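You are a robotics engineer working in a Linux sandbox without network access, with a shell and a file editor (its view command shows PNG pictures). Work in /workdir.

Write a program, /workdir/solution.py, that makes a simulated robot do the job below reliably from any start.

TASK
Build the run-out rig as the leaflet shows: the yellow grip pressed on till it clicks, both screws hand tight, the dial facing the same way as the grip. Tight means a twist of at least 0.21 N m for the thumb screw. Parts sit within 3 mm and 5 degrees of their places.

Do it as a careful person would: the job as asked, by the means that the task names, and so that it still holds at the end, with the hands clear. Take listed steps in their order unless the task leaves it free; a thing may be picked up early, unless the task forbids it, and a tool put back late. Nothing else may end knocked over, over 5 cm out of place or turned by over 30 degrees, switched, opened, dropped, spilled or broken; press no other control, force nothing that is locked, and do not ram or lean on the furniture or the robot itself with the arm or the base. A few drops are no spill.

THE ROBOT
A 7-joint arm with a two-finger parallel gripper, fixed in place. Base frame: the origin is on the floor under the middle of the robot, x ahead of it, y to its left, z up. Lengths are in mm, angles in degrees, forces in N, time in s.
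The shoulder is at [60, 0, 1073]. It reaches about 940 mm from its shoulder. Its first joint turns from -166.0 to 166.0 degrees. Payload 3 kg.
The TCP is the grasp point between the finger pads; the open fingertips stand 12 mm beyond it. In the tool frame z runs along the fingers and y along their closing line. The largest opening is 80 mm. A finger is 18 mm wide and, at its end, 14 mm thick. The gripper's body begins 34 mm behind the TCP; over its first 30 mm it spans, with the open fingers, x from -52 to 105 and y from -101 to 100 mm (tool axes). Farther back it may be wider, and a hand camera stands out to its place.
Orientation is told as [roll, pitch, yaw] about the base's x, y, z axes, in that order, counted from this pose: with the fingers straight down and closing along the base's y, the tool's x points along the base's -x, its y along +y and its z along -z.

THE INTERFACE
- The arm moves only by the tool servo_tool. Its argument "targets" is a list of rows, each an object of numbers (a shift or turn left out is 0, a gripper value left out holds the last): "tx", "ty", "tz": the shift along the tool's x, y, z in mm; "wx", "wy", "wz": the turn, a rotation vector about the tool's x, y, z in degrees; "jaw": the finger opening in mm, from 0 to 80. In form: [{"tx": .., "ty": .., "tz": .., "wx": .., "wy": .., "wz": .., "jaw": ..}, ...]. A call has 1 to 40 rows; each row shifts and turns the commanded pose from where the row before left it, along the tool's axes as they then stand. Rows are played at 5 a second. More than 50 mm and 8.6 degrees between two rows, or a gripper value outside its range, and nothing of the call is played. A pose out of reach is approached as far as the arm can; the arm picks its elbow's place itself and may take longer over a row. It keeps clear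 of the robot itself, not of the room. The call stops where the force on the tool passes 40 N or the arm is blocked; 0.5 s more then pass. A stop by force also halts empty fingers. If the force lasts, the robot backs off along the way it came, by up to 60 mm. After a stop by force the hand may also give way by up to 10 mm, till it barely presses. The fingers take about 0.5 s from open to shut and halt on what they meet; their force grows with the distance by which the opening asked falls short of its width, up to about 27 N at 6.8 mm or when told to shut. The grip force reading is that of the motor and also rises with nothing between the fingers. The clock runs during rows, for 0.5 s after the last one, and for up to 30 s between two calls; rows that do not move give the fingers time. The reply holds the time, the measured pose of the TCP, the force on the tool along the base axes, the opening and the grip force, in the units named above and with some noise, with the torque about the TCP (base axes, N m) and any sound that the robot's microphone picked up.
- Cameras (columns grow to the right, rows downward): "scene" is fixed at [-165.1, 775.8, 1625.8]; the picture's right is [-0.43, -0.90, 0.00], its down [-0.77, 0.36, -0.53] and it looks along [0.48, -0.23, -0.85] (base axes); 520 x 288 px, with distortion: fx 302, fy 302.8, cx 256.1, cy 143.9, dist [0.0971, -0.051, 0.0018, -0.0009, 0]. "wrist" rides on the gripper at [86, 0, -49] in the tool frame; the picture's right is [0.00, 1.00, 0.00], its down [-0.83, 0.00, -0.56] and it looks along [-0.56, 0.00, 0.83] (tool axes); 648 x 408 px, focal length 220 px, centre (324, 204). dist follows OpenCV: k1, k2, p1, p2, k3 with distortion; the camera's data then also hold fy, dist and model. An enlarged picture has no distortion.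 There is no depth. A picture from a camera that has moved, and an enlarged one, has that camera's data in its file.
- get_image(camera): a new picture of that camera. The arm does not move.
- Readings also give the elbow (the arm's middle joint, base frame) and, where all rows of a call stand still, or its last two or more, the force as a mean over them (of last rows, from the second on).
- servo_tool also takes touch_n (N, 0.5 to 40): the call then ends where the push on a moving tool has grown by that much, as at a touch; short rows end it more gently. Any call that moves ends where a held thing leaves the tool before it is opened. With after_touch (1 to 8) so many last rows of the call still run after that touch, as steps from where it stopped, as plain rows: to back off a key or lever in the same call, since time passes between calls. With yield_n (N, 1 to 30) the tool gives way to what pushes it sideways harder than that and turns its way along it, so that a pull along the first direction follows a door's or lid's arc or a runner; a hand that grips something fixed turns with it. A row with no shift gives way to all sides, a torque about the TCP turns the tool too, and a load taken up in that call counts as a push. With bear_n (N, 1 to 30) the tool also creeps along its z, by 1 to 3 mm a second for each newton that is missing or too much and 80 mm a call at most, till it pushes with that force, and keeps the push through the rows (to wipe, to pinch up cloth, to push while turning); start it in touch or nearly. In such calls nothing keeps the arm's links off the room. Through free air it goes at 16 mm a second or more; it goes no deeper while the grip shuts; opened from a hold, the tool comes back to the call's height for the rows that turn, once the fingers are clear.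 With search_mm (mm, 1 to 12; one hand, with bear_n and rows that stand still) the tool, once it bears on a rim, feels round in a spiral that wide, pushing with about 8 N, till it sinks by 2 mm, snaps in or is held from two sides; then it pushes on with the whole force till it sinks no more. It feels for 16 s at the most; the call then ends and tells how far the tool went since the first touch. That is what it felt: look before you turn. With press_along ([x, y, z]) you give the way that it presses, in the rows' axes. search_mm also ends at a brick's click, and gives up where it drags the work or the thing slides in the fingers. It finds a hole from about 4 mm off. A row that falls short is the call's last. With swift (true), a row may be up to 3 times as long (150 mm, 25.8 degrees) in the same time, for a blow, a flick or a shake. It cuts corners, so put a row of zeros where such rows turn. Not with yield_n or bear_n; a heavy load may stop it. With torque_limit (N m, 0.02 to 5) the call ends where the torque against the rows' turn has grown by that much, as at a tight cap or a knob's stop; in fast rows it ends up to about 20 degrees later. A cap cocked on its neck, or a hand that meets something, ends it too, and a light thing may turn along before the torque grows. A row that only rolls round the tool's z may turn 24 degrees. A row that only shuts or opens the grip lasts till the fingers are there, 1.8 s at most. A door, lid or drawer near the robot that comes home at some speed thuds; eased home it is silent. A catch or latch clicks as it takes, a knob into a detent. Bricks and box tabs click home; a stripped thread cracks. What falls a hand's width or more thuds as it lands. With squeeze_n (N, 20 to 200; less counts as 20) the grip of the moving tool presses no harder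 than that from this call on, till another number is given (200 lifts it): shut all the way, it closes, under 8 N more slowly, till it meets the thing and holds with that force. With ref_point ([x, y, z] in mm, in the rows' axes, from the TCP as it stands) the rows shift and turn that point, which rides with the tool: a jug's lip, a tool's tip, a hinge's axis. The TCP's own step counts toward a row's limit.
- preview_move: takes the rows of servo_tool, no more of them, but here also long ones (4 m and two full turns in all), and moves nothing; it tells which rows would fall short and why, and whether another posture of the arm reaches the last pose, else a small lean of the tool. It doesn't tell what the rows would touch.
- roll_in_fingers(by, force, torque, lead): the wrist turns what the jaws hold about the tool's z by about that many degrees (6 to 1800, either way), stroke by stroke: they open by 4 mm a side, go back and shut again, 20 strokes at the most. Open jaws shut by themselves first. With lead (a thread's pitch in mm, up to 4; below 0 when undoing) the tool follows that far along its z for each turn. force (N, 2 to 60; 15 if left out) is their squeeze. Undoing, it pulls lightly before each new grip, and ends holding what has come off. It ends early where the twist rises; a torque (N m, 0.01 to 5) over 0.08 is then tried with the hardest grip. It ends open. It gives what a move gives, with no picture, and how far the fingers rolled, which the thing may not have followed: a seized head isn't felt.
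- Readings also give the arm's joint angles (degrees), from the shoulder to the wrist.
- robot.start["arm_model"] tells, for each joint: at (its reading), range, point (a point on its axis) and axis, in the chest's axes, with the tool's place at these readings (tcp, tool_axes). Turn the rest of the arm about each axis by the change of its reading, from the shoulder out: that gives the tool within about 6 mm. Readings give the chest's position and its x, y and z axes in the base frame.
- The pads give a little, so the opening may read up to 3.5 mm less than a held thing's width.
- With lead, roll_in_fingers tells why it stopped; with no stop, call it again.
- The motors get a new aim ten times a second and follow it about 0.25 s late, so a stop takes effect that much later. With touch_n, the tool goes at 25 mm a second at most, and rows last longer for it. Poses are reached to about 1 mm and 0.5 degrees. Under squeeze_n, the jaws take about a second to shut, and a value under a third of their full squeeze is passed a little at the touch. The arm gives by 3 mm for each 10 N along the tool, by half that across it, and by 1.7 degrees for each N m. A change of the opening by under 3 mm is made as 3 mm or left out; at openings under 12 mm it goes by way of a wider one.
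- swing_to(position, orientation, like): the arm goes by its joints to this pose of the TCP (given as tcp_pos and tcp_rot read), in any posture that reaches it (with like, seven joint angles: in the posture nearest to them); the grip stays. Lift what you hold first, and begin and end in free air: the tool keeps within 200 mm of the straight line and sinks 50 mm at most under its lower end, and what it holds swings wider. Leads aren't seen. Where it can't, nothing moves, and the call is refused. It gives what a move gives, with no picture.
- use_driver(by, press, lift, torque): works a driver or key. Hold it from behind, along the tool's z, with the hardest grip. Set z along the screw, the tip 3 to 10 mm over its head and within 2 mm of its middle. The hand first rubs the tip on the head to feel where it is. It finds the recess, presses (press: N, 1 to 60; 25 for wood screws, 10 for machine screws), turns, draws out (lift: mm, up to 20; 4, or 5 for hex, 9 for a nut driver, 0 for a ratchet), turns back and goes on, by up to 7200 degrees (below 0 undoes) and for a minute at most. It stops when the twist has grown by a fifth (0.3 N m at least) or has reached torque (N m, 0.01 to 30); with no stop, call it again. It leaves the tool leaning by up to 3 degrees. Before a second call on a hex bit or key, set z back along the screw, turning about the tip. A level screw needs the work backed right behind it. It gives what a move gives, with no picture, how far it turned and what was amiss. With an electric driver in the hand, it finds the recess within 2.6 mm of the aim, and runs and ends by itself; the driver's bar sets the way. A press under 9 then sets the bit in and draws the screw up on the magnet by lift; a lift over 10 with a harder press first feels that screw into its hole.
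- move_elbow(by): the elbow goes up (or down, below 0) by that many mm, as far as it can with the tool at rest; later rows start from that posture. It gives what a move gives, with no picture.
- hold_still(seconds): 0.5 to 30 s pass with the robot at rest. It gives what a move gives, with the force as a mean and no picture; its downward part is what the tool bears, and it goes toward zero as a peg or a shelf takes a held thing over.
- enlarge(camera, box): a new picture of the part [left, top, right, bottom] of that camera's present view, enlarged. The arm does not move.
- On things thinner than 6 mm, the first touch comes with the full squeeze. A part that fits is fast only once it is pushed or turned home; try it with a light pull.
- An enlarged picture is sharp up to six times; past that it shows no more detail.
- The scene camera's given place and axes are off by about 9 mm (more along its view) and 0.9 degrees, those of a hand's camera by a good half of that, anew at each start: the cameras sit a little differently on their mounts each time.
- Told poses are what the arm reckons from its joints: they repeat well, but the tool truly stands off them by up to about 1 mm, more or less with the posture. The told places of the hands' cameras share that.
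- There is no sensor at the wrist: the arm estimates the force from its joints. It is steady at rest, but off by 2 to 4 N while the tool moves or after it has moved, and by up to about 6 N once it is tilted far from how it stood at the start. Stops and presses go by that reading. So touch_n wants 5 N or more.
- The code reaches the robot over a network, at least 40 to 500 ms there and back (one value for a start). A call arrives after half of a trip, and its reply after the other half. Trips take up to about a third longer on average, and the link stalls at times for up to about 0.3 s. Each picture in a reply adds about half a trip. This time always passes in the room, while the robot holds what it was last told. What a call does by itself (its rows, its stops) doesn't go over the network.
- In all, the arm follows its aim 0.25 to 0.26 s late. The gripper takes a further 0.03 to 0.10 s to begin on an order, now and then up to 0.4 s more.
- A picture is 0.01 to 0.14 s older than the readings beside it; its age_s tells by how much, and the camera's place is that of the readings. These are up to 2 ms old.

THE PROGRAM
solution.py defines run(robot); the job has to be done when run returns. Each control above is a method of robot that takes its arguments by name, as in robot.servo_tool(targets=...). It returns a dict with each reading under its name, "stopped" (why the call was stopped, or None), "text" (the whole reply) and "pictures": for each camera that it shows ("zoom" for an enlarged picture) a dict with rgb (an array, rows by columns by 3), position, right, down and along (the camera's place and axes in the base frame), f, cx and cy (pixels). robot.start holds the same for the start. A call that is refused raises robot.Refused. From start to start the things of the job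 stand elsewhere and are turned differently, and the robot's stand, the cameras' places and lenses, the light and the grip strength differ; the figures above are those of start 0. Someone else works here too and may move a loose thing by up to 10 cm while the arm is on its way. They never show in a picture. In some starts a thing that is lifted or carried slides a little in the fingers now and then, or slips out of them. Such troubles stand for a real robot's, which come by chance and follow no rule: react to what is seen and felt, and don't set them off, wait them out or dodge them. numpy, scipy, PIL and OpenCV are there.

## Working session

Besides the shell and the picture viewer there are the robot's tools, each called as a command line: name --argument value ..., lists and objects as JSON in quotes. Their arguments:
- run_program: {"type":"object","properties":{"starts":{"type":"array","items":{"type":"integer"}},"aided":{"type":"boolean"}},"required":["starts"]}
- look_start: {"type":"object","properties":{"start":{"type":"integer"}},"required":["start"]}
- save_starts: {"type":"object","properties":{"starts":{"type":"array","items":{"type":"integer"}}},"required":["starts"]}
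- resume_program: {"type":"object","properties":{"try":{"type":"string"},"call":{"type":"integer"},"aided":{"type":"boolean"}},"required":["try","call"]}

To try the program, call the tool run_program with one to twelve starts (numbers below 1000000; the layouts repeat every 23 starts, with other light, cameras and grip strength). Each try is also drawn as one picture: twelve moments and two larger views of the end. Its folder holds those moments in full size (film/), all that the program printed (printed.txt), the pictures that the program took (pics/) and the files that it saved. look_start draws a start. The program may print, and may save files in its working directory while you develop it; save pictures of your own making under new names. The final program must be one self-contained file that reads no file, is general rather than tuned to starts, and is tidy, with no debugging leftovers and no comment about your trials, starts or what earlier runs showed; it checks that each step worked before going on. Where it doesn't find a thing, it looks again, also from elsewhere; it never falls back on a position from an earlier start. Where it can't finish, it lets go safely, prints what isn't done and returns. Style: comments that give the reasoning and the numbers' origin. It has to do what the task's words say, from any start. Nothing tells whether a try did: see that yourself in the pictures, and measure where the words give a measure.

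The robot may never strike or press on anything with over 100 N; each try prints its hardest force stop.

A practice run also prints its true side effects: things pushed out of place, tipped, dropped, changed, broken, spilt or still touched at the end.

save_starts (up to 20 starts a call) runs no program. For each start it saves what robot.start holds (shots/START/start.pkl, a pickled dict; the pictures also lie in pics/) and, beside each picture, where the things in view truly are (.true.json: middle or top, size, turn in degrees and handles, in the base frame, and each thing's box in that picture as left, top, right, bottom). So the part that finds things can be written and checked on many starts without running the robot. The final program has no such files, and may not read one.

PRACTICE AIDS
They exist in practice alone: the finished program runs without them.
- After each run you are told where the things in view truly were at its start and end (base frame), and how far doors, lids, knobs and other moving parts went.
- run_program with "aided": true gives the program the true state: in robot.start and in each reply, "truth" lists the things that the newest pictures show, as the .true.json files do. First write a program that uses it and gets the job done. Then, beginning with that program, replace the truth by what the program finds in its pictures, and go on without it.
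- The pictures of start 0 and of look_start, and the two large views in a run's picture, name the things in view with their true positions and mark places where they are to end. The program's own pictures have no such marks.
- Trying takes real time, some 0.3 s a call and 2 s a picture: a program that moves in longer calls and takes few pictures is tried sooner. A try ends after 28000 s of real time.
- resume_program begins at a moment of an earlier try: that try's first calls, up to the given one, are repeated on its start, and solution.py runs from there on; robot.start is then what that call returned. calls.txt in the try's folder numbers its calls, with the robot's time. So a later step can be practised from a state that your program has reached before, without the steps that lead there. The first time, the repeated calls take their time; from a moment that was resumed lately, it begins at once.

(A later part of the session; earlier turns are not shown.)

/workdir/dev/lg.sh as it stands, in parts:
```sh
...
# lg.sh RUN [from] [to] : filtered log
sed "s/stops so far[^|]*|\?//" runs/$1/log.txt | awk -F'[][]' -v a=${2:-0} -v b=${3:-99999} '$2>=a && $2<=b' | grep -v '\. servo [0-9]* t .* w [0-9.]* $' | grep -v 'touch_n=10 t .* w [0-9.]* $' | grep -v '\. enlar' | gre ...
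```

```bash
cd /workdir; ls runs/035_start81 | head -20; cat dev/mont.py; cd runs/035_start81; python3 ../../dev/mont.py /tmp/m.png 3 1 o186.jpg o188.jpg o189.jpg o200.jpg o226.jpg o268.jpg; cd ../..; sed "s/stops so far[^|]*|\?//" runs/035_start81/log.txt | sed -n '367,530p' | grep -v 'enlar' | grep -v lag| cut -c1-170
```

```text
calls.txt
film
film.png
log.txt
o032.jpg
o041.jpg
o042.jpg
o053.jpg
o056.jpg
o064.jpg
o068.jpg
o070.jpg
o078.jpg
o087.jpg
o088.jpg
o099.jpg
o102.jpg
o111.jpg
o112.jpg
o123.jpg
import sys, cv2, numpy as np
# usage: mont.py out cols scale [rot] files...
out=sys.argv[1]; cols=int(sys.argv[2]); sc=float(sys.argv[3]); fs=sys.argv[4:]
rot=False
if fs[0]=='rot': rot=True; fs=fs[1:]
ims=[]
for f in fs:
    im=cv2.imread(f)
    if im is None: continue
    if rot: im=im[::-1,::-1].copy()
    im=cv2.resize(im,None,fx=sc,fy=sc,interpolation=cv2.INTER_AREA if sc<1 else cv2.INTER_CUBIC)
    cv2.putText(im,f.split('/')[-1][:-4],(2,11),cv2.FONT_HERSHEY_SIMPLEX,0.4,(0,255,255),1)
    ims.append(im)
H=max(i.shape[0] for i in ims); W=max(i.shape[1] for i in ims)
rows=(len(ims)+cols-1)//cols
M=np.zeros((rows*H,cols*W,3),np.uint8)
for k,im in enumerate(ims):
    M[k//cols*H:k//cols*H+im.shape[0],k%cols*W:k%cols*W+im.shape[1]]=im
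cv2.imwrite(out,M)
[290] SETBACK the grip does not click
[291]       . servo 5 t 548.2 p [302.2, 572.2, 844.9] F [-0.7, 0.2, -1.1] w 29.1 
[292]       . servo 40 t 557.4 p [633.7, 171.4, 793.8] F [-0.5, -0.6, 0.9] w 29.1 
[293]       . servo 6 t 559.3 p [647.0, 106.0, 793.5] F [-0.6, 0.8, -0.2] w 29.1 
[294]   measure held grip pf 0.55 n 161 col 0.75 [-0.1  0.   0.1 -0.   0.2  0. ]
[296]   measure held grip pf 0.41 n 179 col 0.75 [-0.2  0.1  0.1  0.  -0.3  0. ]
[297]       . servo 6 touch_n=8 t 563.2 p [646.3, 103.6, 764.3] F [-1.0, -0.8, 1.0] w 29.1 
[298]       . servo 6 touch_n=6 t 565.2 p [646.2, 103.4, 756.5] F [-1.0, 0.1, 1.1] w 29.1 stopped in row 6: TOUCH
[299]       . servo 1 t 566.4 p [646.2, 103.4, 756.5] F [-0.9, 0.2, 1.1] w 47.1 
[300]       . servo 6 t 568.3 p [645.7, 103.7, 826.1] F [-1.4, 0.8, -0.8] w 47.1 
[301]       . servo 1 t 569.5 p [645.8, 103.6, 826.0] F [-1.2, 0.6, -0.7] w 80.0 
[302]       . servo 10 t 572.2 p [644.2, 104.3, 1010.1] F [-0.7, -0.4, -0.4] w 80.0 
[303]       . servo 1 t 573.2 p [644.3, 104.3, 1010.0] F [-0.7, -0.3, -0.1] w 80.0 
[304]       . servo 17 t 577.5 p [301.4, 366.0, 900.4] F [-0.8, -0.4, 1.4] w 80.0 
[305]   measure  base pf 0.75 n 449 col 0.77 [ 0.5 -0.2  0.4  0.   0.1 -0. ]
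[306]   measure  end stop pf 0.06 n 153 col 0.00 [ 0.  -0.4  0.2 -0.1 -0.  -0.1]
[307]       . servo 15 t 582.5 p [316.5, 467.6, 903.0] F [-2.1, -1.6, 0.3] w 80.0 
[308]   measure  base pf 0.77 n 384 col 0.62 [-0.5 -0.7 -0.1  0.1 -0.   0. ]
[309]   measure  end stop pf 0.14 n 102 col 0.18 [-0.   0.   0.6  0.  -0.1 -0.9]
[310]       . servo 27 t 589.9 p [398.2, 326.1, 902.5] F [-0.7, -0.6, 0.6] w 80.0 
[311]   measure  base pf 0.70 n 399 col 0.84 [ 0.1  0.5 -0.   0.   0.   0.1]
[312]   measure  end stop pf 0.08 n 153 col 0.05 [-0.1 -0.5  5.2  0.1  0.2 -0.1]
[312] SETBACK the end stop is not in its seat
[313]       . servo 6 t 593.1 p [385.0, 405.1, 910.6] F [-1.2, -0.9, 1.6] w 80.0 
[314]   measure  base pf 0.72 n 482 col 0.84 [ 0.4  0.4 -0.2  0.  -0.  -0. ]
[315]   measure  test bar pf 0.28 n 248 col 0.62 [ 0.1 -0.7  0.  -0.1 -0.   0.1]
[316]       . servo 14 t 597.8 p [425.4, 499.4, 910.7] F [-1.0, -0.1, 0.8] w 80.0 
[317]   measure  base pf 0.77 n 488 col 0.65 [ 0.   0.6 -0.3  0.  -0.  -0. ]
[318]   measure  test bar pf 0.32 n 211 col 0.77 [-0.2  0.1 -0.3 -0.4  0.   0.5]
[319]       . servo 13 t 602.4 p [342.5, 562.7, 910.8] F [-0.2, -1.6, 0.2] w 80.0 
[320]   measure  base pf 0.73 n 390 col 0.44 [ 1.   0.1 -0.7  0.1  0.   0.1]
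[321]   measure  test bar pf 0.34 n 243 col 0.84 [-0.1  0.7  0.  -0.6 -0.  -0.1]
[321] SETBACK the test bar is not in its seat
[322]       . servo 35 t 611.3 p [-35.4, 437.4, 1100.3] F [-1.3, -0.3, -0.7] w 80.0 
[324]       . servo 11 t 614.7 p [255.1, 403.8, 1100.0] F [-1.8, 0.3, 0.2] w 80.0 
[326]       . servo 11 t 618.1 p [463.6, 198.1, 1100.6] F [-0.7, 1.0, 0.9] w 80.0 
[328]       . servo 10 t 621.3 p [697.8, 261.2, 1110.6] F [-2.5, -0.2, 0.7] w 80.0 
[329]       . swing 0 t 623.5 p [696.5, 261.6, 1110.0] F [-1.8, -0.7, -0.7] w 80.0 
[331]       . servo 10 t 626.8 p [560.3, 472.3, 1110.0] F [-0.5, -0.9, 1.6] w 80.0 
[333]       . servo 10 t 630.0 p [358.4, 619.9, 1109.8] F [-0.6, -1.1, -0.3] w 80.0 
[335]       . servo 10 t 633.2 p [116.1, 686.1, 1109.0] F [-0.5, -0.9, 1.1] w 80.0 
[337]       . servo 10 t 636.5 p [-133.7, 660.1, 1109.3] F [-0.6, 0.1, 0.5] w 80.0 
[338]   place end stop ([389.0, 374.0, 759.0], [-0.0, 0.0, 1.0], '1.32 0.78')
[338]   place grip ([641.0, 96.0, 755.0], [-0.8, 0.7, -0.0], '1.14 0.60')
[338]   place test bar ([678.0, 424.0, 757.0], [0.7, -0.7, 0.0], '1.07 0.43')
[339]       . servo 32 t 667.8 p [505.5, 103.8, 992.5] F [-0.6, 0.5, 1.5] w 80.0 
[341]       . servo 16 t 672.3 p [610.2, 239.9, 992.8] F [-0.1, -0.6, -0.2] w 80.0 
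[343]       . servo 29 t 679.3 p [610.7, -32.0, 992.8] F [-0.7, -0.8, 0.9] w 80.0 
[344]   hunt grip last [645.1 104.1 755.4] (array([640.1,  97.2, 755.2]), array([-1. ,  0.3,  0. ]), np.False_, '1.24 0.63') cpu 27 []
[345]       . servo 15 t 710.4 p [411.0, 363.4, 990.7] F [-1.3, -0.5, 1.2] w 80.0 
[347]       . servo 14 t 714.4 p [476.1, 521.1, 990.1] F [-1.4, -1.9, 1.3] w 80.0 
[349]       . servo 13 t 718.2 p [341.2, 625.7, 989.7] F [0.7, -0.7, 1.1] w 80.0 
[350]   hunt test bar last [340.4 484.9 786.8] (array([351.2, 462.6, 787.3]), array([-1. , -0.1, -0. ]), np.False_, '1.08 0.55') cpu 25 []
[350] ===== fitting the grip
[350]   next_carry grip grip cost 0.0 final True w 30 rel 48.0 tilts 0 0 goal [317.9 537.4 787. ] cpu 0.9
[351]       . servo 1 t 745.4 p [341.3, 625.7, 989.7] F [0.7, -0.8, 1.1] w 80.0 
[352]       . servo 24 t 751.0 p [639.1, 96.8, 823.8] F [-1.8, 0.2, 1.5] w 80.0 
[354]       . servo 14 t 756.1 p [590.7, 13.8, 894.9] F [-0.7, 1.6, 0.6] w 80.0 
[353]   confirm grip merit 1.17 pf 0.60 n 202 [0.1 0.2 0. ] [-0.8  0.7  0. ]
[356]       . servo 16 t 762.3 p [547.5, 121.9, 895.0] F [-0.7, -1.6, 1.6] w 80.0 
[355]   confirm grip merit 1.13 pf 0.54 n 142 [-0.   0.1  0. ] [ 0.7 -0.7 -0. ]
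[358]       . servo 15 t 768.4 p [639.7, 193.8, 894.8] F [-1.3, -1.3, 1.1] w 80.0 
[357]   confirm grip merit 1.23 pf 0.67 n 152 [0.2 0.6 0. ] [-0.7  0.7  0. ]
[359]   confirm grip merit 1.25 pf 0.68 n 149 [0.  0.5 0. ] [-0.8  0.7  0. ]
[359]   next_carry grip grip cost 0.0 final True w 30 rel 48.0 tilts 0 0 goal [317.9 537.4 787. ] cpu 1.1
[360]       . servo 1 t 773.0 p [639.6, 193.7, 894.8] F [-1.1, -1.2, 1.2] w 80.0 
[361]       . servo 36 t 781.0 p [639.1, 97.3, 823.9] F [-0.6, 0.3, -0.2] w 80.0 
[363]       . servo 14 t 786.1 p [591.5, 13.0, 894.3] F [-0.5, -0.9, 1.3] w 80.0 
[362]   confirm grip merit 1.24 pf 0.68 n 146 [-0.1 -0.3 -0. ] [ 0.8 -0.7 -0. ]
[365]       . servo 16 t 792.3 p [547.5, 122.5, 895.8] F [0.5, -0.4, 0.9] w 80.0 
[364]   confirm grip merit 1.11 pf 0.53 n 142 [ 0.1 -0.5 -0.2] [ 0.8 -0.7 -0. ]
[367]       . servo 15 t 798.1 p [639.3, 194.1, 895.4] F [-0.2, -0.4, -0.2] w 80.0 
[366]   confirm grip merit 1.23 pf 0.72 n 149 [0.5 0.2 0. ] [-0.7  0.7  0. ]
[368]   confirm grip merit 1.11 pf 0.60 n 148 [ 0.   0.3 -0.2] [-0.8  0.6  0. ]
[368]   next_carry grip grip cost 0.0 final True w 30 rel 48.0 tilts 0 0 goal [317.9 537.4 787. ] cpu 0.8
[369]       . servo 1 t 801.9 p [639.3, 194.2, 895.4] F [-0.2, -0.5, -0.1] w 80.0 
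[370]       . servo 36 t 809.9 p [639.4, 98.8, 823.5] F [0.3, -0.3, 1.0] w 80.0 
[372]       . servo 14 t 814.8 p [592.2, 15.0, 894.7] F [-0.5, -0.6, -0.2] w 80.0 
[371]   confirm grip merit 1.15 pf 0.57 n 203 [-0.  -0.5  0.2] [-0.7  0.7  0. ]
[374]       . servo 16 t 821.0 p [547.9, 122.8, 895.1] F [-0.5, -0.9, 0.7] w 80.0 
[373]   confirm grip merit 1.10 pf 0.52 n 141 [-0.1 -0.6  0.2] [ 0.7 -0.7 -0. ]
[376]       . servo 15 t 826.9 p [640.2, 194.3, 894.8] F [0.0, -0.9, 0.2] w 80.0 
[375]   confirm grip merit 1.08 pf 0.67 n 151 [ 0.2 -0.2  0. ] [-0.7  0.7  0. ]
[377]   confirm grip merit 1.16 pf 0.62 n 150 [ 0.2 -0.5  0. ] [-0.8  0.7  0. ]
[377]   next_carry grip grip cost 0.0 final True w 30 rel 48.0 tilts 0 0 goal [317.9 537.4 787. ] cpu 0.9
[378]       . servo 1 t 830.8 p [640.0, 194.3, 894.6] F [-0.1, -0.8, 0.3] w 80.0 
[379]       . servo 36 t 838.8 p [640.5, 97.8, 823.4] F [-1.1, 0.2, 1.0] w 80.0 
[381]       . servo 14 t 843.7 p [592.6, 14.4, 893.9] F [0.7, 0.9, -0.3] w 80.0 
[380]   confirm grip merit 1.24 pf 0.68 n 147 [-0.3 -0.4  0.2] [ 0.8 -0.7 -0. ]
[383]       . servo 16 t 851.0 p [547.3, 121.6, 895.9] F [0.6, -1.8, 1.0] w 80.0 
[382]   confirm grip merit 1.09 pf 0.54 n 140 [-0.5 -0.2  0.2] [ 0.7 -0.7 -0. ]
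[385]       . servo 15 t 856.9 p [640.0, 193.8, 895.7] F [-0.2, -0.6, 0.7] w 80.0 
[384]   confirm grip merit 1.15 pf 0.68 n 150 [-0.1  0.4  0.2] [-0.7  0.7  0. ]
[386]   confirm grip merit 1.18 pf 0.64 n 148 [-0.1  0.2  0.1] [-0.8  0.7  0. ]
[386]   next_carry grip grip cost 0.0 final True w 30 rel 48.0 tilts 0 0 goal [317.9 537.4 787. ] cpu 0.8
[387]       . servo 1 t 860.7 p [640.0, 193.9, 895.7] F [-0.1, -0.5, 0.8] w 80.0 
[388]       . servo 36 t 868.8 p [640.0, 97.7, 824.3] F [-1.1, -1.1, 0.6] w 80.0 
[390]       . servo 14 t 873.8 p [592.2, 14.8, 895.7] F [-0.3, 0.0, 0.8] w 80.0 
[389]   confirm grip merit 1.16 pf 0.57 n 203 [ 0.  -0.6  0.1] [-0.7  0.7  0. ]
[392]       . servo 16 t 879.8 p [548.3, 123.0, 895.7] F [0.1, -0.6, 0.4] w 80.0 
[391]   confirm grip merit 1.08 pf 0.50 n 142 [ 0.  -0.6  0.1] [-0.7  0.7  0. ]
[393]   confirm grip merit 1.12 pf 0.70 n 150 [0.6 0.4 0. ] [-0.8  0.7  0. ]
[394]       . servo 25 t 887.6 p [641.2, 98.0, 824.1] F [-1.6, 1.0, 0.7] w 80.0 
[395]       . servo 1 t 888.8 p [641.2, 98.0, 824.1] F [-1.5, 1.0, 0.6] w 48.0 
[396]       . servo 4 touch_n=10 t 890.5 p [640.6, 98.5, 799.1] F [-0.8, 0.1, 2.1] w 48.0 
[397]       . servo 2 touch_n=10 t 891.7 p [640.7, 98.1, 786.5] F [-0.7, -0.8, 1.6] w 48.0 
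[398]       . servo 2 touch_n=10 t 892.9 p [640.9, 97.6, 777.3] F [-1.0, -0.7, 1.8] w 48.0 
[398]   home_in miss [-0.  -0.5  0.2] q [-40.  53.  51. 112. -59.  46. -93.] cpu 0.0
[399]       . servo 5 touch_n=8 t 894.6 p [641.3, 97.6, 755.1] F [-0.5, -1.2, 1.4] w 48.0 
[400]       . servo 1 t 895.7 p [641.2, 97.6, 755.1] F [-0.5, -1.3, 1.6] w 29.0 
[400]   grip w 29.0 of 30 gap 9.0 [ 0.5  0.2  0.  -0.4  0.   0.1] cpu 0.0
[401]       . servo 5 t 897.4 p [641.1, 97.7, 791.3] F [-1.2, -0.8, -0.1] w 29.0 
[402]       . servo 40 t 906.3 p [342.3, 549.3, 832.4] F [0.5, -1.4, 0.7] w 29.0 
[403]       . servo 5 t 908.0 p [302.3, 569.9, 804.2] F [-1.0, 0.4, 1.5] w 29.0 
[404]   measure held grip pf 0.64 n 166 col 0.22 [ 0.3 -0.3 -2.  -0.   2.1 -0.1]
[405]   measure  base pf 0.79 n 80 col 0.20 [-0.8  0.   0.5 -0.   0.   0. ]
[406]       . servo 3 touch_n=10 t 910.6 p [302.1, 570.6, 784.1] F [0.0, 0.0, 1.6] w 29.0 
[407]       . servo 1 touch_n=10 t 911.5 p [304.5, 568.3, 785.4] F [-1.2, -0.3, 0.3] w 29.0 
[408]       . servo 1 touch_n=10 t 912.5 p [305.1, 566.2, 785.4] F [-1.1, 0.2, 1.0] w 29.0 
[409]       . servo 1 touch_n=10 t 913.5 p [306.5, 565.4, 785.2] F [-1.5, 0.0, 1.4] w 29.0 
[410]       . servo 1 touch_n=10 t 914.4 p [307.1, 563.5, 785.5] F [-1.4, 0.0, 1.1] w 29.0 
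[410]   home_in miss [ 0.3 -0.2 -0. ] q [ 18.  55.  51. 108. -58.  47. -14.] cpu 0.0
[411]       . servo 3 t 915.7 p [307.2, 560.9, 785.3] F [-1.6, -0.2, 0.8] w 29.0 
[412]       . servo 3 t 917.0 p [308.3, 558.5, 785.9] F [-1.5, -0.6, 1.0] w 29.0 
[413]       . servo 4 t 918.6 p [310.1, 555.7, 785.6] F [-1.9, -0.2, 1.0] w 29.0 
[414]       . servo 4 t 920.1 p [311.1, 552.6, 785.6] F [-1.6, -0.2, 1.2] w 29.0 
[415]       . servo 4 t 921.6 p [312.2, 550.2, 785.2] F [-1.3, -0.8, 1.2] w 29.0 
[416]       . servo 4 t 923.1 p [313.1, 547.2, 784.9] F [-1.0, -0.4, 1.1] w 29.0 
[417]       . servo 3 t 924.5 p [313.9, 545.6, 784.9] F [-0.8, -1.0, 1.1] w 29.0 
[418]       . servo 2 t 925.6 p [314.2, 544.8, 785.0] F [-1.4, -0.8, 1.0] w 29.0 
[419]       . servo 2 t 926.7 p [315.3, 544.1, 784.7] F [-1.5, -0.8, 1.1] w 29.0 
[420]       . servo 2 t 927.8 p [315.7, 542.9, 784.7] F [-1.3, -0.3, 1.1] w 29.0 
[421]       . servo 2 t 929.0 p [315.8, 542.0, 784.6] F [-1.0, -0.3, 1.0] w 29.0 
[422]       . servo 2 t 930.1 p [315.9, 541.2, 784.8] F [-1.4, 0.1, 0.8] w 29.0 
[423]       . servo 2 t 931.2 p [317.1, 540.4, 784.3] F [-1.5, -0.2, 0.5] w 29.0 
[424]       . servo 2 t 932.3 p [317.5, 539.3, 784.3] F [-1.4, -0.1, 0.5] w 29.0 
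[425]       . servo 2 t 933.5 p [317.5, 538.3, 784.5] F [-1.3, 0.2, 0.3] w 29.0 
[426]       . servo 8 t 935.8 p [302.6, 570.5, 784.4] F [-0.7, -0.5, -0.9] w 29.0 
[426] SETBACK the grip does not click
[427]       . servo 6 t 937.7 p [303.0, 571.4, 844.3] F [-0.5, -0.7, -0.7] w 29.0 
[428]       . servo 36 t 946.0 p [646.2, 105.9, 791.4] F [-1.5, -0.2, 0.2] w 29.0 
[429]   measure held grip pf 0.62 n 167 col 0.73 [ 0.7 -0.1 -0.3 -0.   0.5  0. ]
[430]       . servo 6 touch_n=8 t 948.5 p [645.2, 105.8, 761.8] F [-0.9, -0.2, 1.3] w 29.0 
[431]       . servo 6 touch_n=6 t 950.6 p [645.6, 105.6, 754.5] F [-1.0, 0.9, 2.0] w 29.0 stopped in row 6: TOUCH
[432]       . servo 1 t 952.0 p [645.6, 105.6, 754.5] F [-1.0, 0.8, 1.6] w 47.0 
[433]       . servo 6 t 953.9 p [644.4, 106.2, 823.7] F [-0.7, -0.1, 0.1] w 47.0 
[434]       . servo 1 t 955.1 p [644.4, 106.2, 824.0] F [-0.5, -0.2, 0.1] w 80.0 
[435]       . servo 10 t 957.8 p [644.0, 104.7, 1010.2] F [-0.3, -1.1, -0.1] w 80.0 
[436]       . servo 1 t 958.8 p [644.0, 105.1, 1010.0] F [-0.4, -1.0, 0.2] w 80.0 
[437]       . servo 28 t 965.2 p [-36.5, 438.3, 1098.6] F [0.3, 0.5, 0.6] w 80.0 
[438]       . swing 0 t 970.2 p [-36.2, 438.5, 1099.2] F [1.0, -0.1, 0.1] w 80.0 
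[440]       . servo 11 t 973.6 p [254.8, 404.4, 1100.1] F [-1.3, 0.1, 0.7] w 80.0 
[442]       . servo 11 t 977.1 p [463.1, 198.1, 1100.9] F [-2.2, -0.5, -0.8] w 80.0 
[443]       . swing 0 t 979.1 p [462.7, 199.2, 1099.6] F [-0.9, 0.0, 0.3] w 80.0 
[445]       . servo 10 t 982.2 p [696.6, 261.6, 1109.8] F [-0.8, -0.3, 0.3] w 80.0 
[447]       . servo 10 t 985.4 p [560.4, 472.6, 1109.9] F [-0.9, -1.1, 1.2] w 80.0 
[449]       . servo 10 t 988.6 p [358.6, 620.5, 1109.4] F [1.1, -1.3, 1.0] w 80.0 
[451]       . servo 10 t 991.8 p [116.6, 686.3, 1109.5] F [-0.5, -0.6, 0.3] w 80.0 
[453]       . servo 10 t 995.0 p [-133.3, 659.6, 1109.3] F [-0.1, 0.0, 0.8] w 80.0 
[454]   place pillar ([389.0, 611.0, 770.0], [-0.0, -0.0, 1.0], '1.24 0.62')
[454] ===== fitting the end stop
[454]   next_carry end stop test bar cost 0.4 final False w 12 rel 30.0 tilts 0 0 goal [  1.  656.7 751. ] cpu 1.9
[455]       . servo 1 t 1004.0 p [-132.5, 659.9, 1109.2] F [0.0, 0.2, 0.7] w 80.0 
```

View /tmp/m.png

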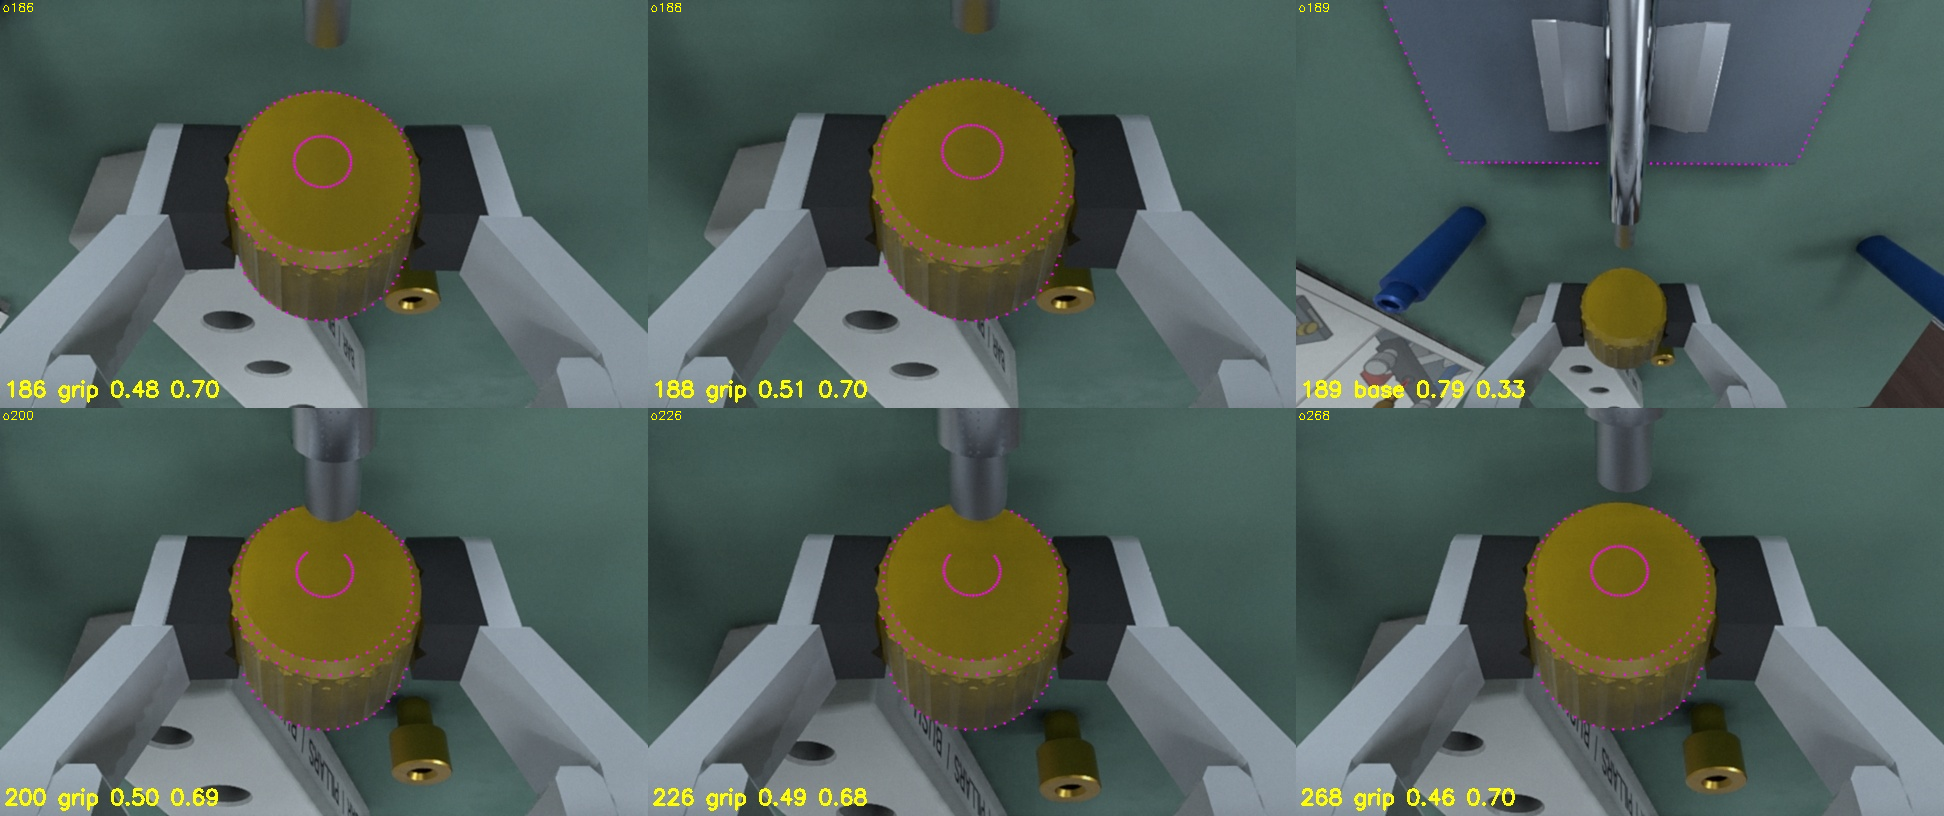

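```bash
cd /workdir/runs/035_start81; python3 ../../dev/mont.py /tmp/m.png 3 1 o156.jpg o166.jpg o174.jpg o176.jpg o353.jpg o355.jpg o357.jpg o359.jpg o404.jpg; cd ../..; cat src/i_find.py
```

```text
# ---------------------------------------------------------------- keeping track of the things

class Lookout:
    """Finds the things with the wrist camera and keeps the scene up to date."""

    def __init__(self, arm, scene):
        self.arm, self.scene = arm, scene
        self.views, self.origins = [], []       # the first survey, and the things as they lay in it
        self.rig = None                         # the base's last known pose

    def relief(self, *left_out):
        return Relief(self.scene.known(*left_out))

    def sweep(self, bearings, pitch, reach):
        """Pictures of the table from 430 mm above it, where the hand passes over all that stands on it."""
        camera = self.arm.robot.start["pictures"]["scene"]
        work = camera["position"] + camera["along"] * (TABLE - camera["position"][2]) / camera["along"][2]
        shoulder, views = self.arm.linkage.shoulder, []
        for bearing in heading(work - shoulder) + np.array(bearings):
            eye = shift(*shoulder[:2]) @ turn(Z, bearing) @ shift(reach, 0, TABLE + 430)
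            self.arm.travel(eye @ turn(Y, pitch) @ TOOL_DOWN @ shift(*-CAMERA[:3, 3]), self.relief(), 200)
            views.append(self.arm.picture([110, 0, 538, 270]))      # the part that the fingers leave free
        return views

    def survey(self, wide=False):
        """Pictures of the work area, which is where the fixed camera looks."""
        if wide:
            return self.sweep((70, 25, -25, -70), 18, 340) + self.sweep((-70, -35, -10, 10, 35, 70), 4, 640)
        return self.sweep((38, 0, -38), 16, 380) + self.sweep((-42, -21, 0, 21, 42), 8, 610)

    def vantage(self, points, distance, earlier=(), left_out=()):
        """Goes to a pose from which the points are seen well, and otherwise than in earlier views."""
        middle, relief = points.mean(0), self.relief()
        poses = np.array([shift(*middle) @ turn(Z, yaw) @ turn(Y, pitch) @ TOOL_DOWN @ CAMERA @ shift(z=-far) @ inv(CAMERA)
                          for yaw in range(0, 360, 15) for pitch in (-20, 0, 20) for far in distance * np.array([1, 1.3, 1.7, 2.3])])
        eyes = (poses @ CAMERA)[:, :3, 3]
        q, strain = self.arm.linkage.inverse(poses)
        room = np.min([relief.room(poses, HAND_SKIN, 25), self.arm.linkage.arm_room(relief, q),
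                       finger_room(relief, poses, self.arm.width, 25)], 0)
        rays = eyes[:, None, None] + np.linspace(0, 0.8, 30)[:, None, None] * (points[::1 + len(points) // 12] - eyes[:, None, None])
        hidden = (rays[..., 2] < self.relief(*left_out).under(rays)).any(1).mean(1)
        cost = (np.where(room > 20, 0.5 * strain, np.inf) + 6 * hidden + 2 * np.linalg.norm(eyes - middle, axis=1) / distance
                + np.abs(q[:, 6] - self.arm.joints[6]) / 150 + 6 * (1 + poses[:, 2, 2]))
        for view in earlier:
            cost += 6 * np.clip(unit(eyes - middle) @ unit(view.eye - middle) - 0.7, 0, 1) / 0.3
        if np.isinf(cost.min()):
            raise Setback("no place to look from")
        self.arm.travel(poses[cost.argmin()], relief, 40)

    def calibrate(self):
        """Finds how the wrist camera sits on its mount, from pictures of the base plate from all round."""
        base, tried, views, fits = self.scene.base, [], [], []
        while len(views) < 5 and len(tried) < 8:
            self.vantage(carry(base.pose, BASE.bulk), 210, tried, [base])
            view = self.arm.close_up(carry(base.pose, BASE.corners), 25)
            tried.append(view)
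            # Till then the plate may seem higher or lower than it is by more than one fit bridges.
            starts = [self.scene.narrow(base, shift(z=dz) @ base.pose, [view], 10) for dz in (0, -7, 7, -14, 14)]
            best = max((fit(BASE, T @ turn(Z, a), [view], [5, 5, 8, 0.6, 0.6, 2], 4)
                        for T in starts for a in range(0, 360, 90)), key=lambda f: f.support)
            if best.support > 0.65:
                views, fits = [*views, view], [*fits, best]
        if len(views) < 3:
            raise Setback("the base plate is not seen clearly")
        self.adjust(views, fits)

    def adjust(self, views, fits):
        """Solves for the camera's mount and the base's pose.

        Close-ups alone can't tell the camera's roll from the plate's heading. The survey can,
        for it shows the plate far from the middle of the view.
        """
        base, every = self.scene.base, views + self.views
        for reach in (6, 2, 0):
            self.arm.mount_fix, base.pose = solve_mount(views, fits, BASE)
            for view in every:
                view.pose = view.told @ self.arm.mount_fix
            if reach:
                found = [(view, fit(BASE, base.pose, [view], [3, 3, 3, 0.6, 0.6, 1], reach)) for view in every]
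                views, fits = zip(*[(view, f) for view, f in found if view is views[0] or f.support > 0.65])
        self.scene.height_doubt = 0.5

    def novel(self, thing, found):
        """Marks down the poses of a lost part that have misled before, and those whose edges showed
        before it was picked up: these are other things'."""
        def doubt(T):
            middle = carry(T, thing.kind.middle)
            misled = 0.12 * sum(np.linalg.norm(middle - decoy) < 20 for decoy in thing.decoys)
            if thing.last is None or any(t.kind is thing.kind and t.distance(middle) < 15 for t in self.origins):
                return misled
            earlier = fit(thing.kind, T, self.views, [1, 1, 0.3, 0.1, 0.1, 0.5], 1, self.scene.blockers(thing))
            return misled + max(0, earlier.proof - 0.2)

        return ranked((merit - doubt(f.pose), f) for merit, f in found)

    def in_block(self, thing, views):
        """For the bar, how well it fits in its place in the white block, with a bonus since that is likely."""
        (block,) = self.scene.all(WHITE_BLOCK)
        if thing.kind is not BAR or block.pose is None:
            return []
        merit, found = self.scene.rate(thing, [block.pose @ BAR_IN_BLOCK], views)[0]
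        return self.novel(thing, [(merit + 0.2, found)])

    def place(self, thing, views):
        """Searches the views for the thing and notes its pose if it is there; gives the merit of that, or 0."""
        found = self.in_block(thing, views)
        for thorough in (False, True):
            if not found or found[0][0] < 1.1:
                found = ranked(found + self.novel(thing, self.scene.search(thing, views, thorough)))
        if not found or found[0][0] < 0.85 or found[0][1].support < 0.45:
            if thing.kind is not LEAFLET:       # even a rough place of the leaflet keeps the arm off it
                thing.pose = None
            return 0
        thing.pose = found[0][1].pose
        return found[0][0]

    def hunt(self, thing, reach):
        """Looks closely from three sides at where a part was last held: it may have fallen onto others."""
        scene, views, spot = self.scene, [], np.r_[thing.last[:2], TABLE + 30]
        area = spot + np.mgrid[-1:2, -1:2, 0:2].reshape(3, -1).T * (reach, reach, 30)
        for _ in range(3):
            self.vantage(area, 130 + 2 * reach, views, scene.things)
            views.append(self.arm.close_up(area, thing.kind.radius))
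        found = ranked(self.in_block(thing, views) + self.novel(thing, scene.search(thing, views, True)))
        if not found or found[0][0] < 1.1 or found[0][1].proof < 0.65:
            found = ranked(found + self.novel(thing, scene.tumbled(thing, views, spot, reach)))
        merit, best = found[0]
        if merit > 0.85 and best.proof > (FAIR if thing.pose is None else SURE):
            thing.pose = best.pose

    def take_stock(self):
        """Finds the table and the large things, calibrates the camera on the base, then finds the parts."""
        scene = self.scene
        (block,), (bar,) = scene.all(WHITE_BLOCK), scene.all(BAR)
        for wide in (False, True):
            self.views = self.views * wide + self.survey(wide)
            scene.learn_table(self.views)
            if all([self.place(thing, self.views) for thing in scene.things if thing.kind in FIXTURES]):
                break
        if scene.base.pose is None:
            raise Setback("the base plate is not found")
        # The bar, upright in its block, is the one part tall enough to be in the hand's way.
        with scene.supposing({} if block.pose is None else {bar: block.pose @ BAR_IN_BLOCK}):
            self.calibrate()
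        scene.learn_table(self.views)
        for thing in scene.things:
            if thing is not scene.base:
                self.place(thing, self.views)
        self.origins = [Thing(thing.kind, thing.pose) for thing in scene.known()]

    def refresh(self, wide):
        """Looks over the table anew: keeps what still lies where it was, and searches for the rest."""
        scene, base = self.scene, self.scene.base
        views = self.survey() + (self.survey(True) if wide else [])
        seated, doubtful = [t for t in scene.things if t.seat is not None], []
        self.rig = self.rig if base.pose is None else base.pose
        for thing in scene.known(*seated, *scene.all(LEAFLET)):
            merit, found = scene.follow(thing, thing.pose, views)
            if merit < 0.95 or not near(found.pose, thing.pose, 3, 4):
                for lost in [thing] + seated * (thing is base):
                    lost.pose = None
        for thing in scene.things:
            if thing.pose is None and thing.seat is None:
                merit = self.place(thing, views)
                if thing.last is not None and (merit < 1.15 or np.hypot(*(thing.middle - thing.last)[:2]) > 100):
                    doubtful.append(thing)
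            if thing is base and base.pose is not None and seated:
                # The parts on it hide the pins that tell its sides apart, but it won't have been turned far.
                base.pose = max((base.pose @ turn(Z, a) for a in range(0, 360, 90)), key=lambda T: T[:3, 0] @ self.rig[:3, 0])
                for part in seated:
                    part.pose = base.pose @ part.seat
        for thing in doubtful:
            self.hunt(thing, 100 if wide else 60)

    def confirm(self, thing):
        """Refits a thing and its neighbours in a close-up; looks from elsewhere too till no doubt is left."""
        scene, kind, first, views = self.scene, thing.kind, thing.pose, []
        for attempt in range(4):
            if attempt:
                self.vantage(carry(thing.pose, kind.bulk), 170, views, [thing])
            view = self.arm.close_up(carry_all(np.array([first, thing.pose]), kind.corners).reshape(-1, 3), 40)
            views = [*views[-1:], view]
            # It may have been moved, or lie in another way than it seemed to from afar.
            merit, found = ranked([scene.follow(thing, thing.pose, views)] + scene.rate(thing, [first] * bool(attempt), views))[0]
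            rivals = [(m, f) for m, f in scene.search(thing, views, True)
                      if thing.distance(carry(f.pose, kind.middle)) < 20 or (m > 1 and found.proof < SURE)]
            merit, found = ranked([(merit, found)] + rivals)[0]
            if attempt and found.proof < 0.6:
                merit, found = ranked([(merit, found)] + [(m - 0.08, f) for m, f in scene.lean(thing, [found.pose], views)])[0]
            lead = np.inf
            if kind in (STOP, GRIP, PILLAR, BAR, VEE):      # their two ends look much alike
                (_, other), = scene.rate(thing, [found.pose @ about(kind.middle, OVER)], views)
                lead = abs(found.evidence - other.evidence)
                found = max(found, other, key=lambda f: f.evidence + 5 * (f.pose[:3, 2] @ thing.pose[:3, 2] > 0))
            pose = max(kind.twins(found.pose, 1), key=lambda T: (T * thing.pose)[:3, :3].sum())
            settled = (near(pose @ shift(*kind.middle), thing.pose @ shift(*kind.middle), 8, 15)
                       and found.proof > (FAIR if attempt else SURE) and (lead > 5 or attempt > 1))
            thing.pose = pose
            if settled or merit < 0.6:
                break
        if not settled:
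            thing.pose = first
            thing.lose()
            raise Setback(f"the {kind.name} is no longer where it was")
        for other in scene.known(thing, scene.base):
            if other.seat is None:
                (merit, found), = scene.rate(other, [other.pose], [view])
                if found.proof > SURE and found.count > 60:
                    other.pose = found.pose

    def measure(self, kind, starts, doubt, blockers, **options):
        """Fits a thing in a close-up, from the expected pose and from any further starts.

        Gives the best fit, the share of the thing's bulk that has its colour, and the view.
        """
        view = self.arm.close_up(carry_all(np.array(starts), kind.corners).reshape(-1, 3))
        fits = [fit(kind, starts[0], [view], doubt, 3, blockers, start=T, **options) for T in starts]
        best = max(fits, key=lambda f: f.proof + 0.03 * (f is fits[0]))
        return best, self.scene.scores(kind, best.pose, np.zeros((1, 3)), [view], 2.5, blockers)[1, 0], view
```

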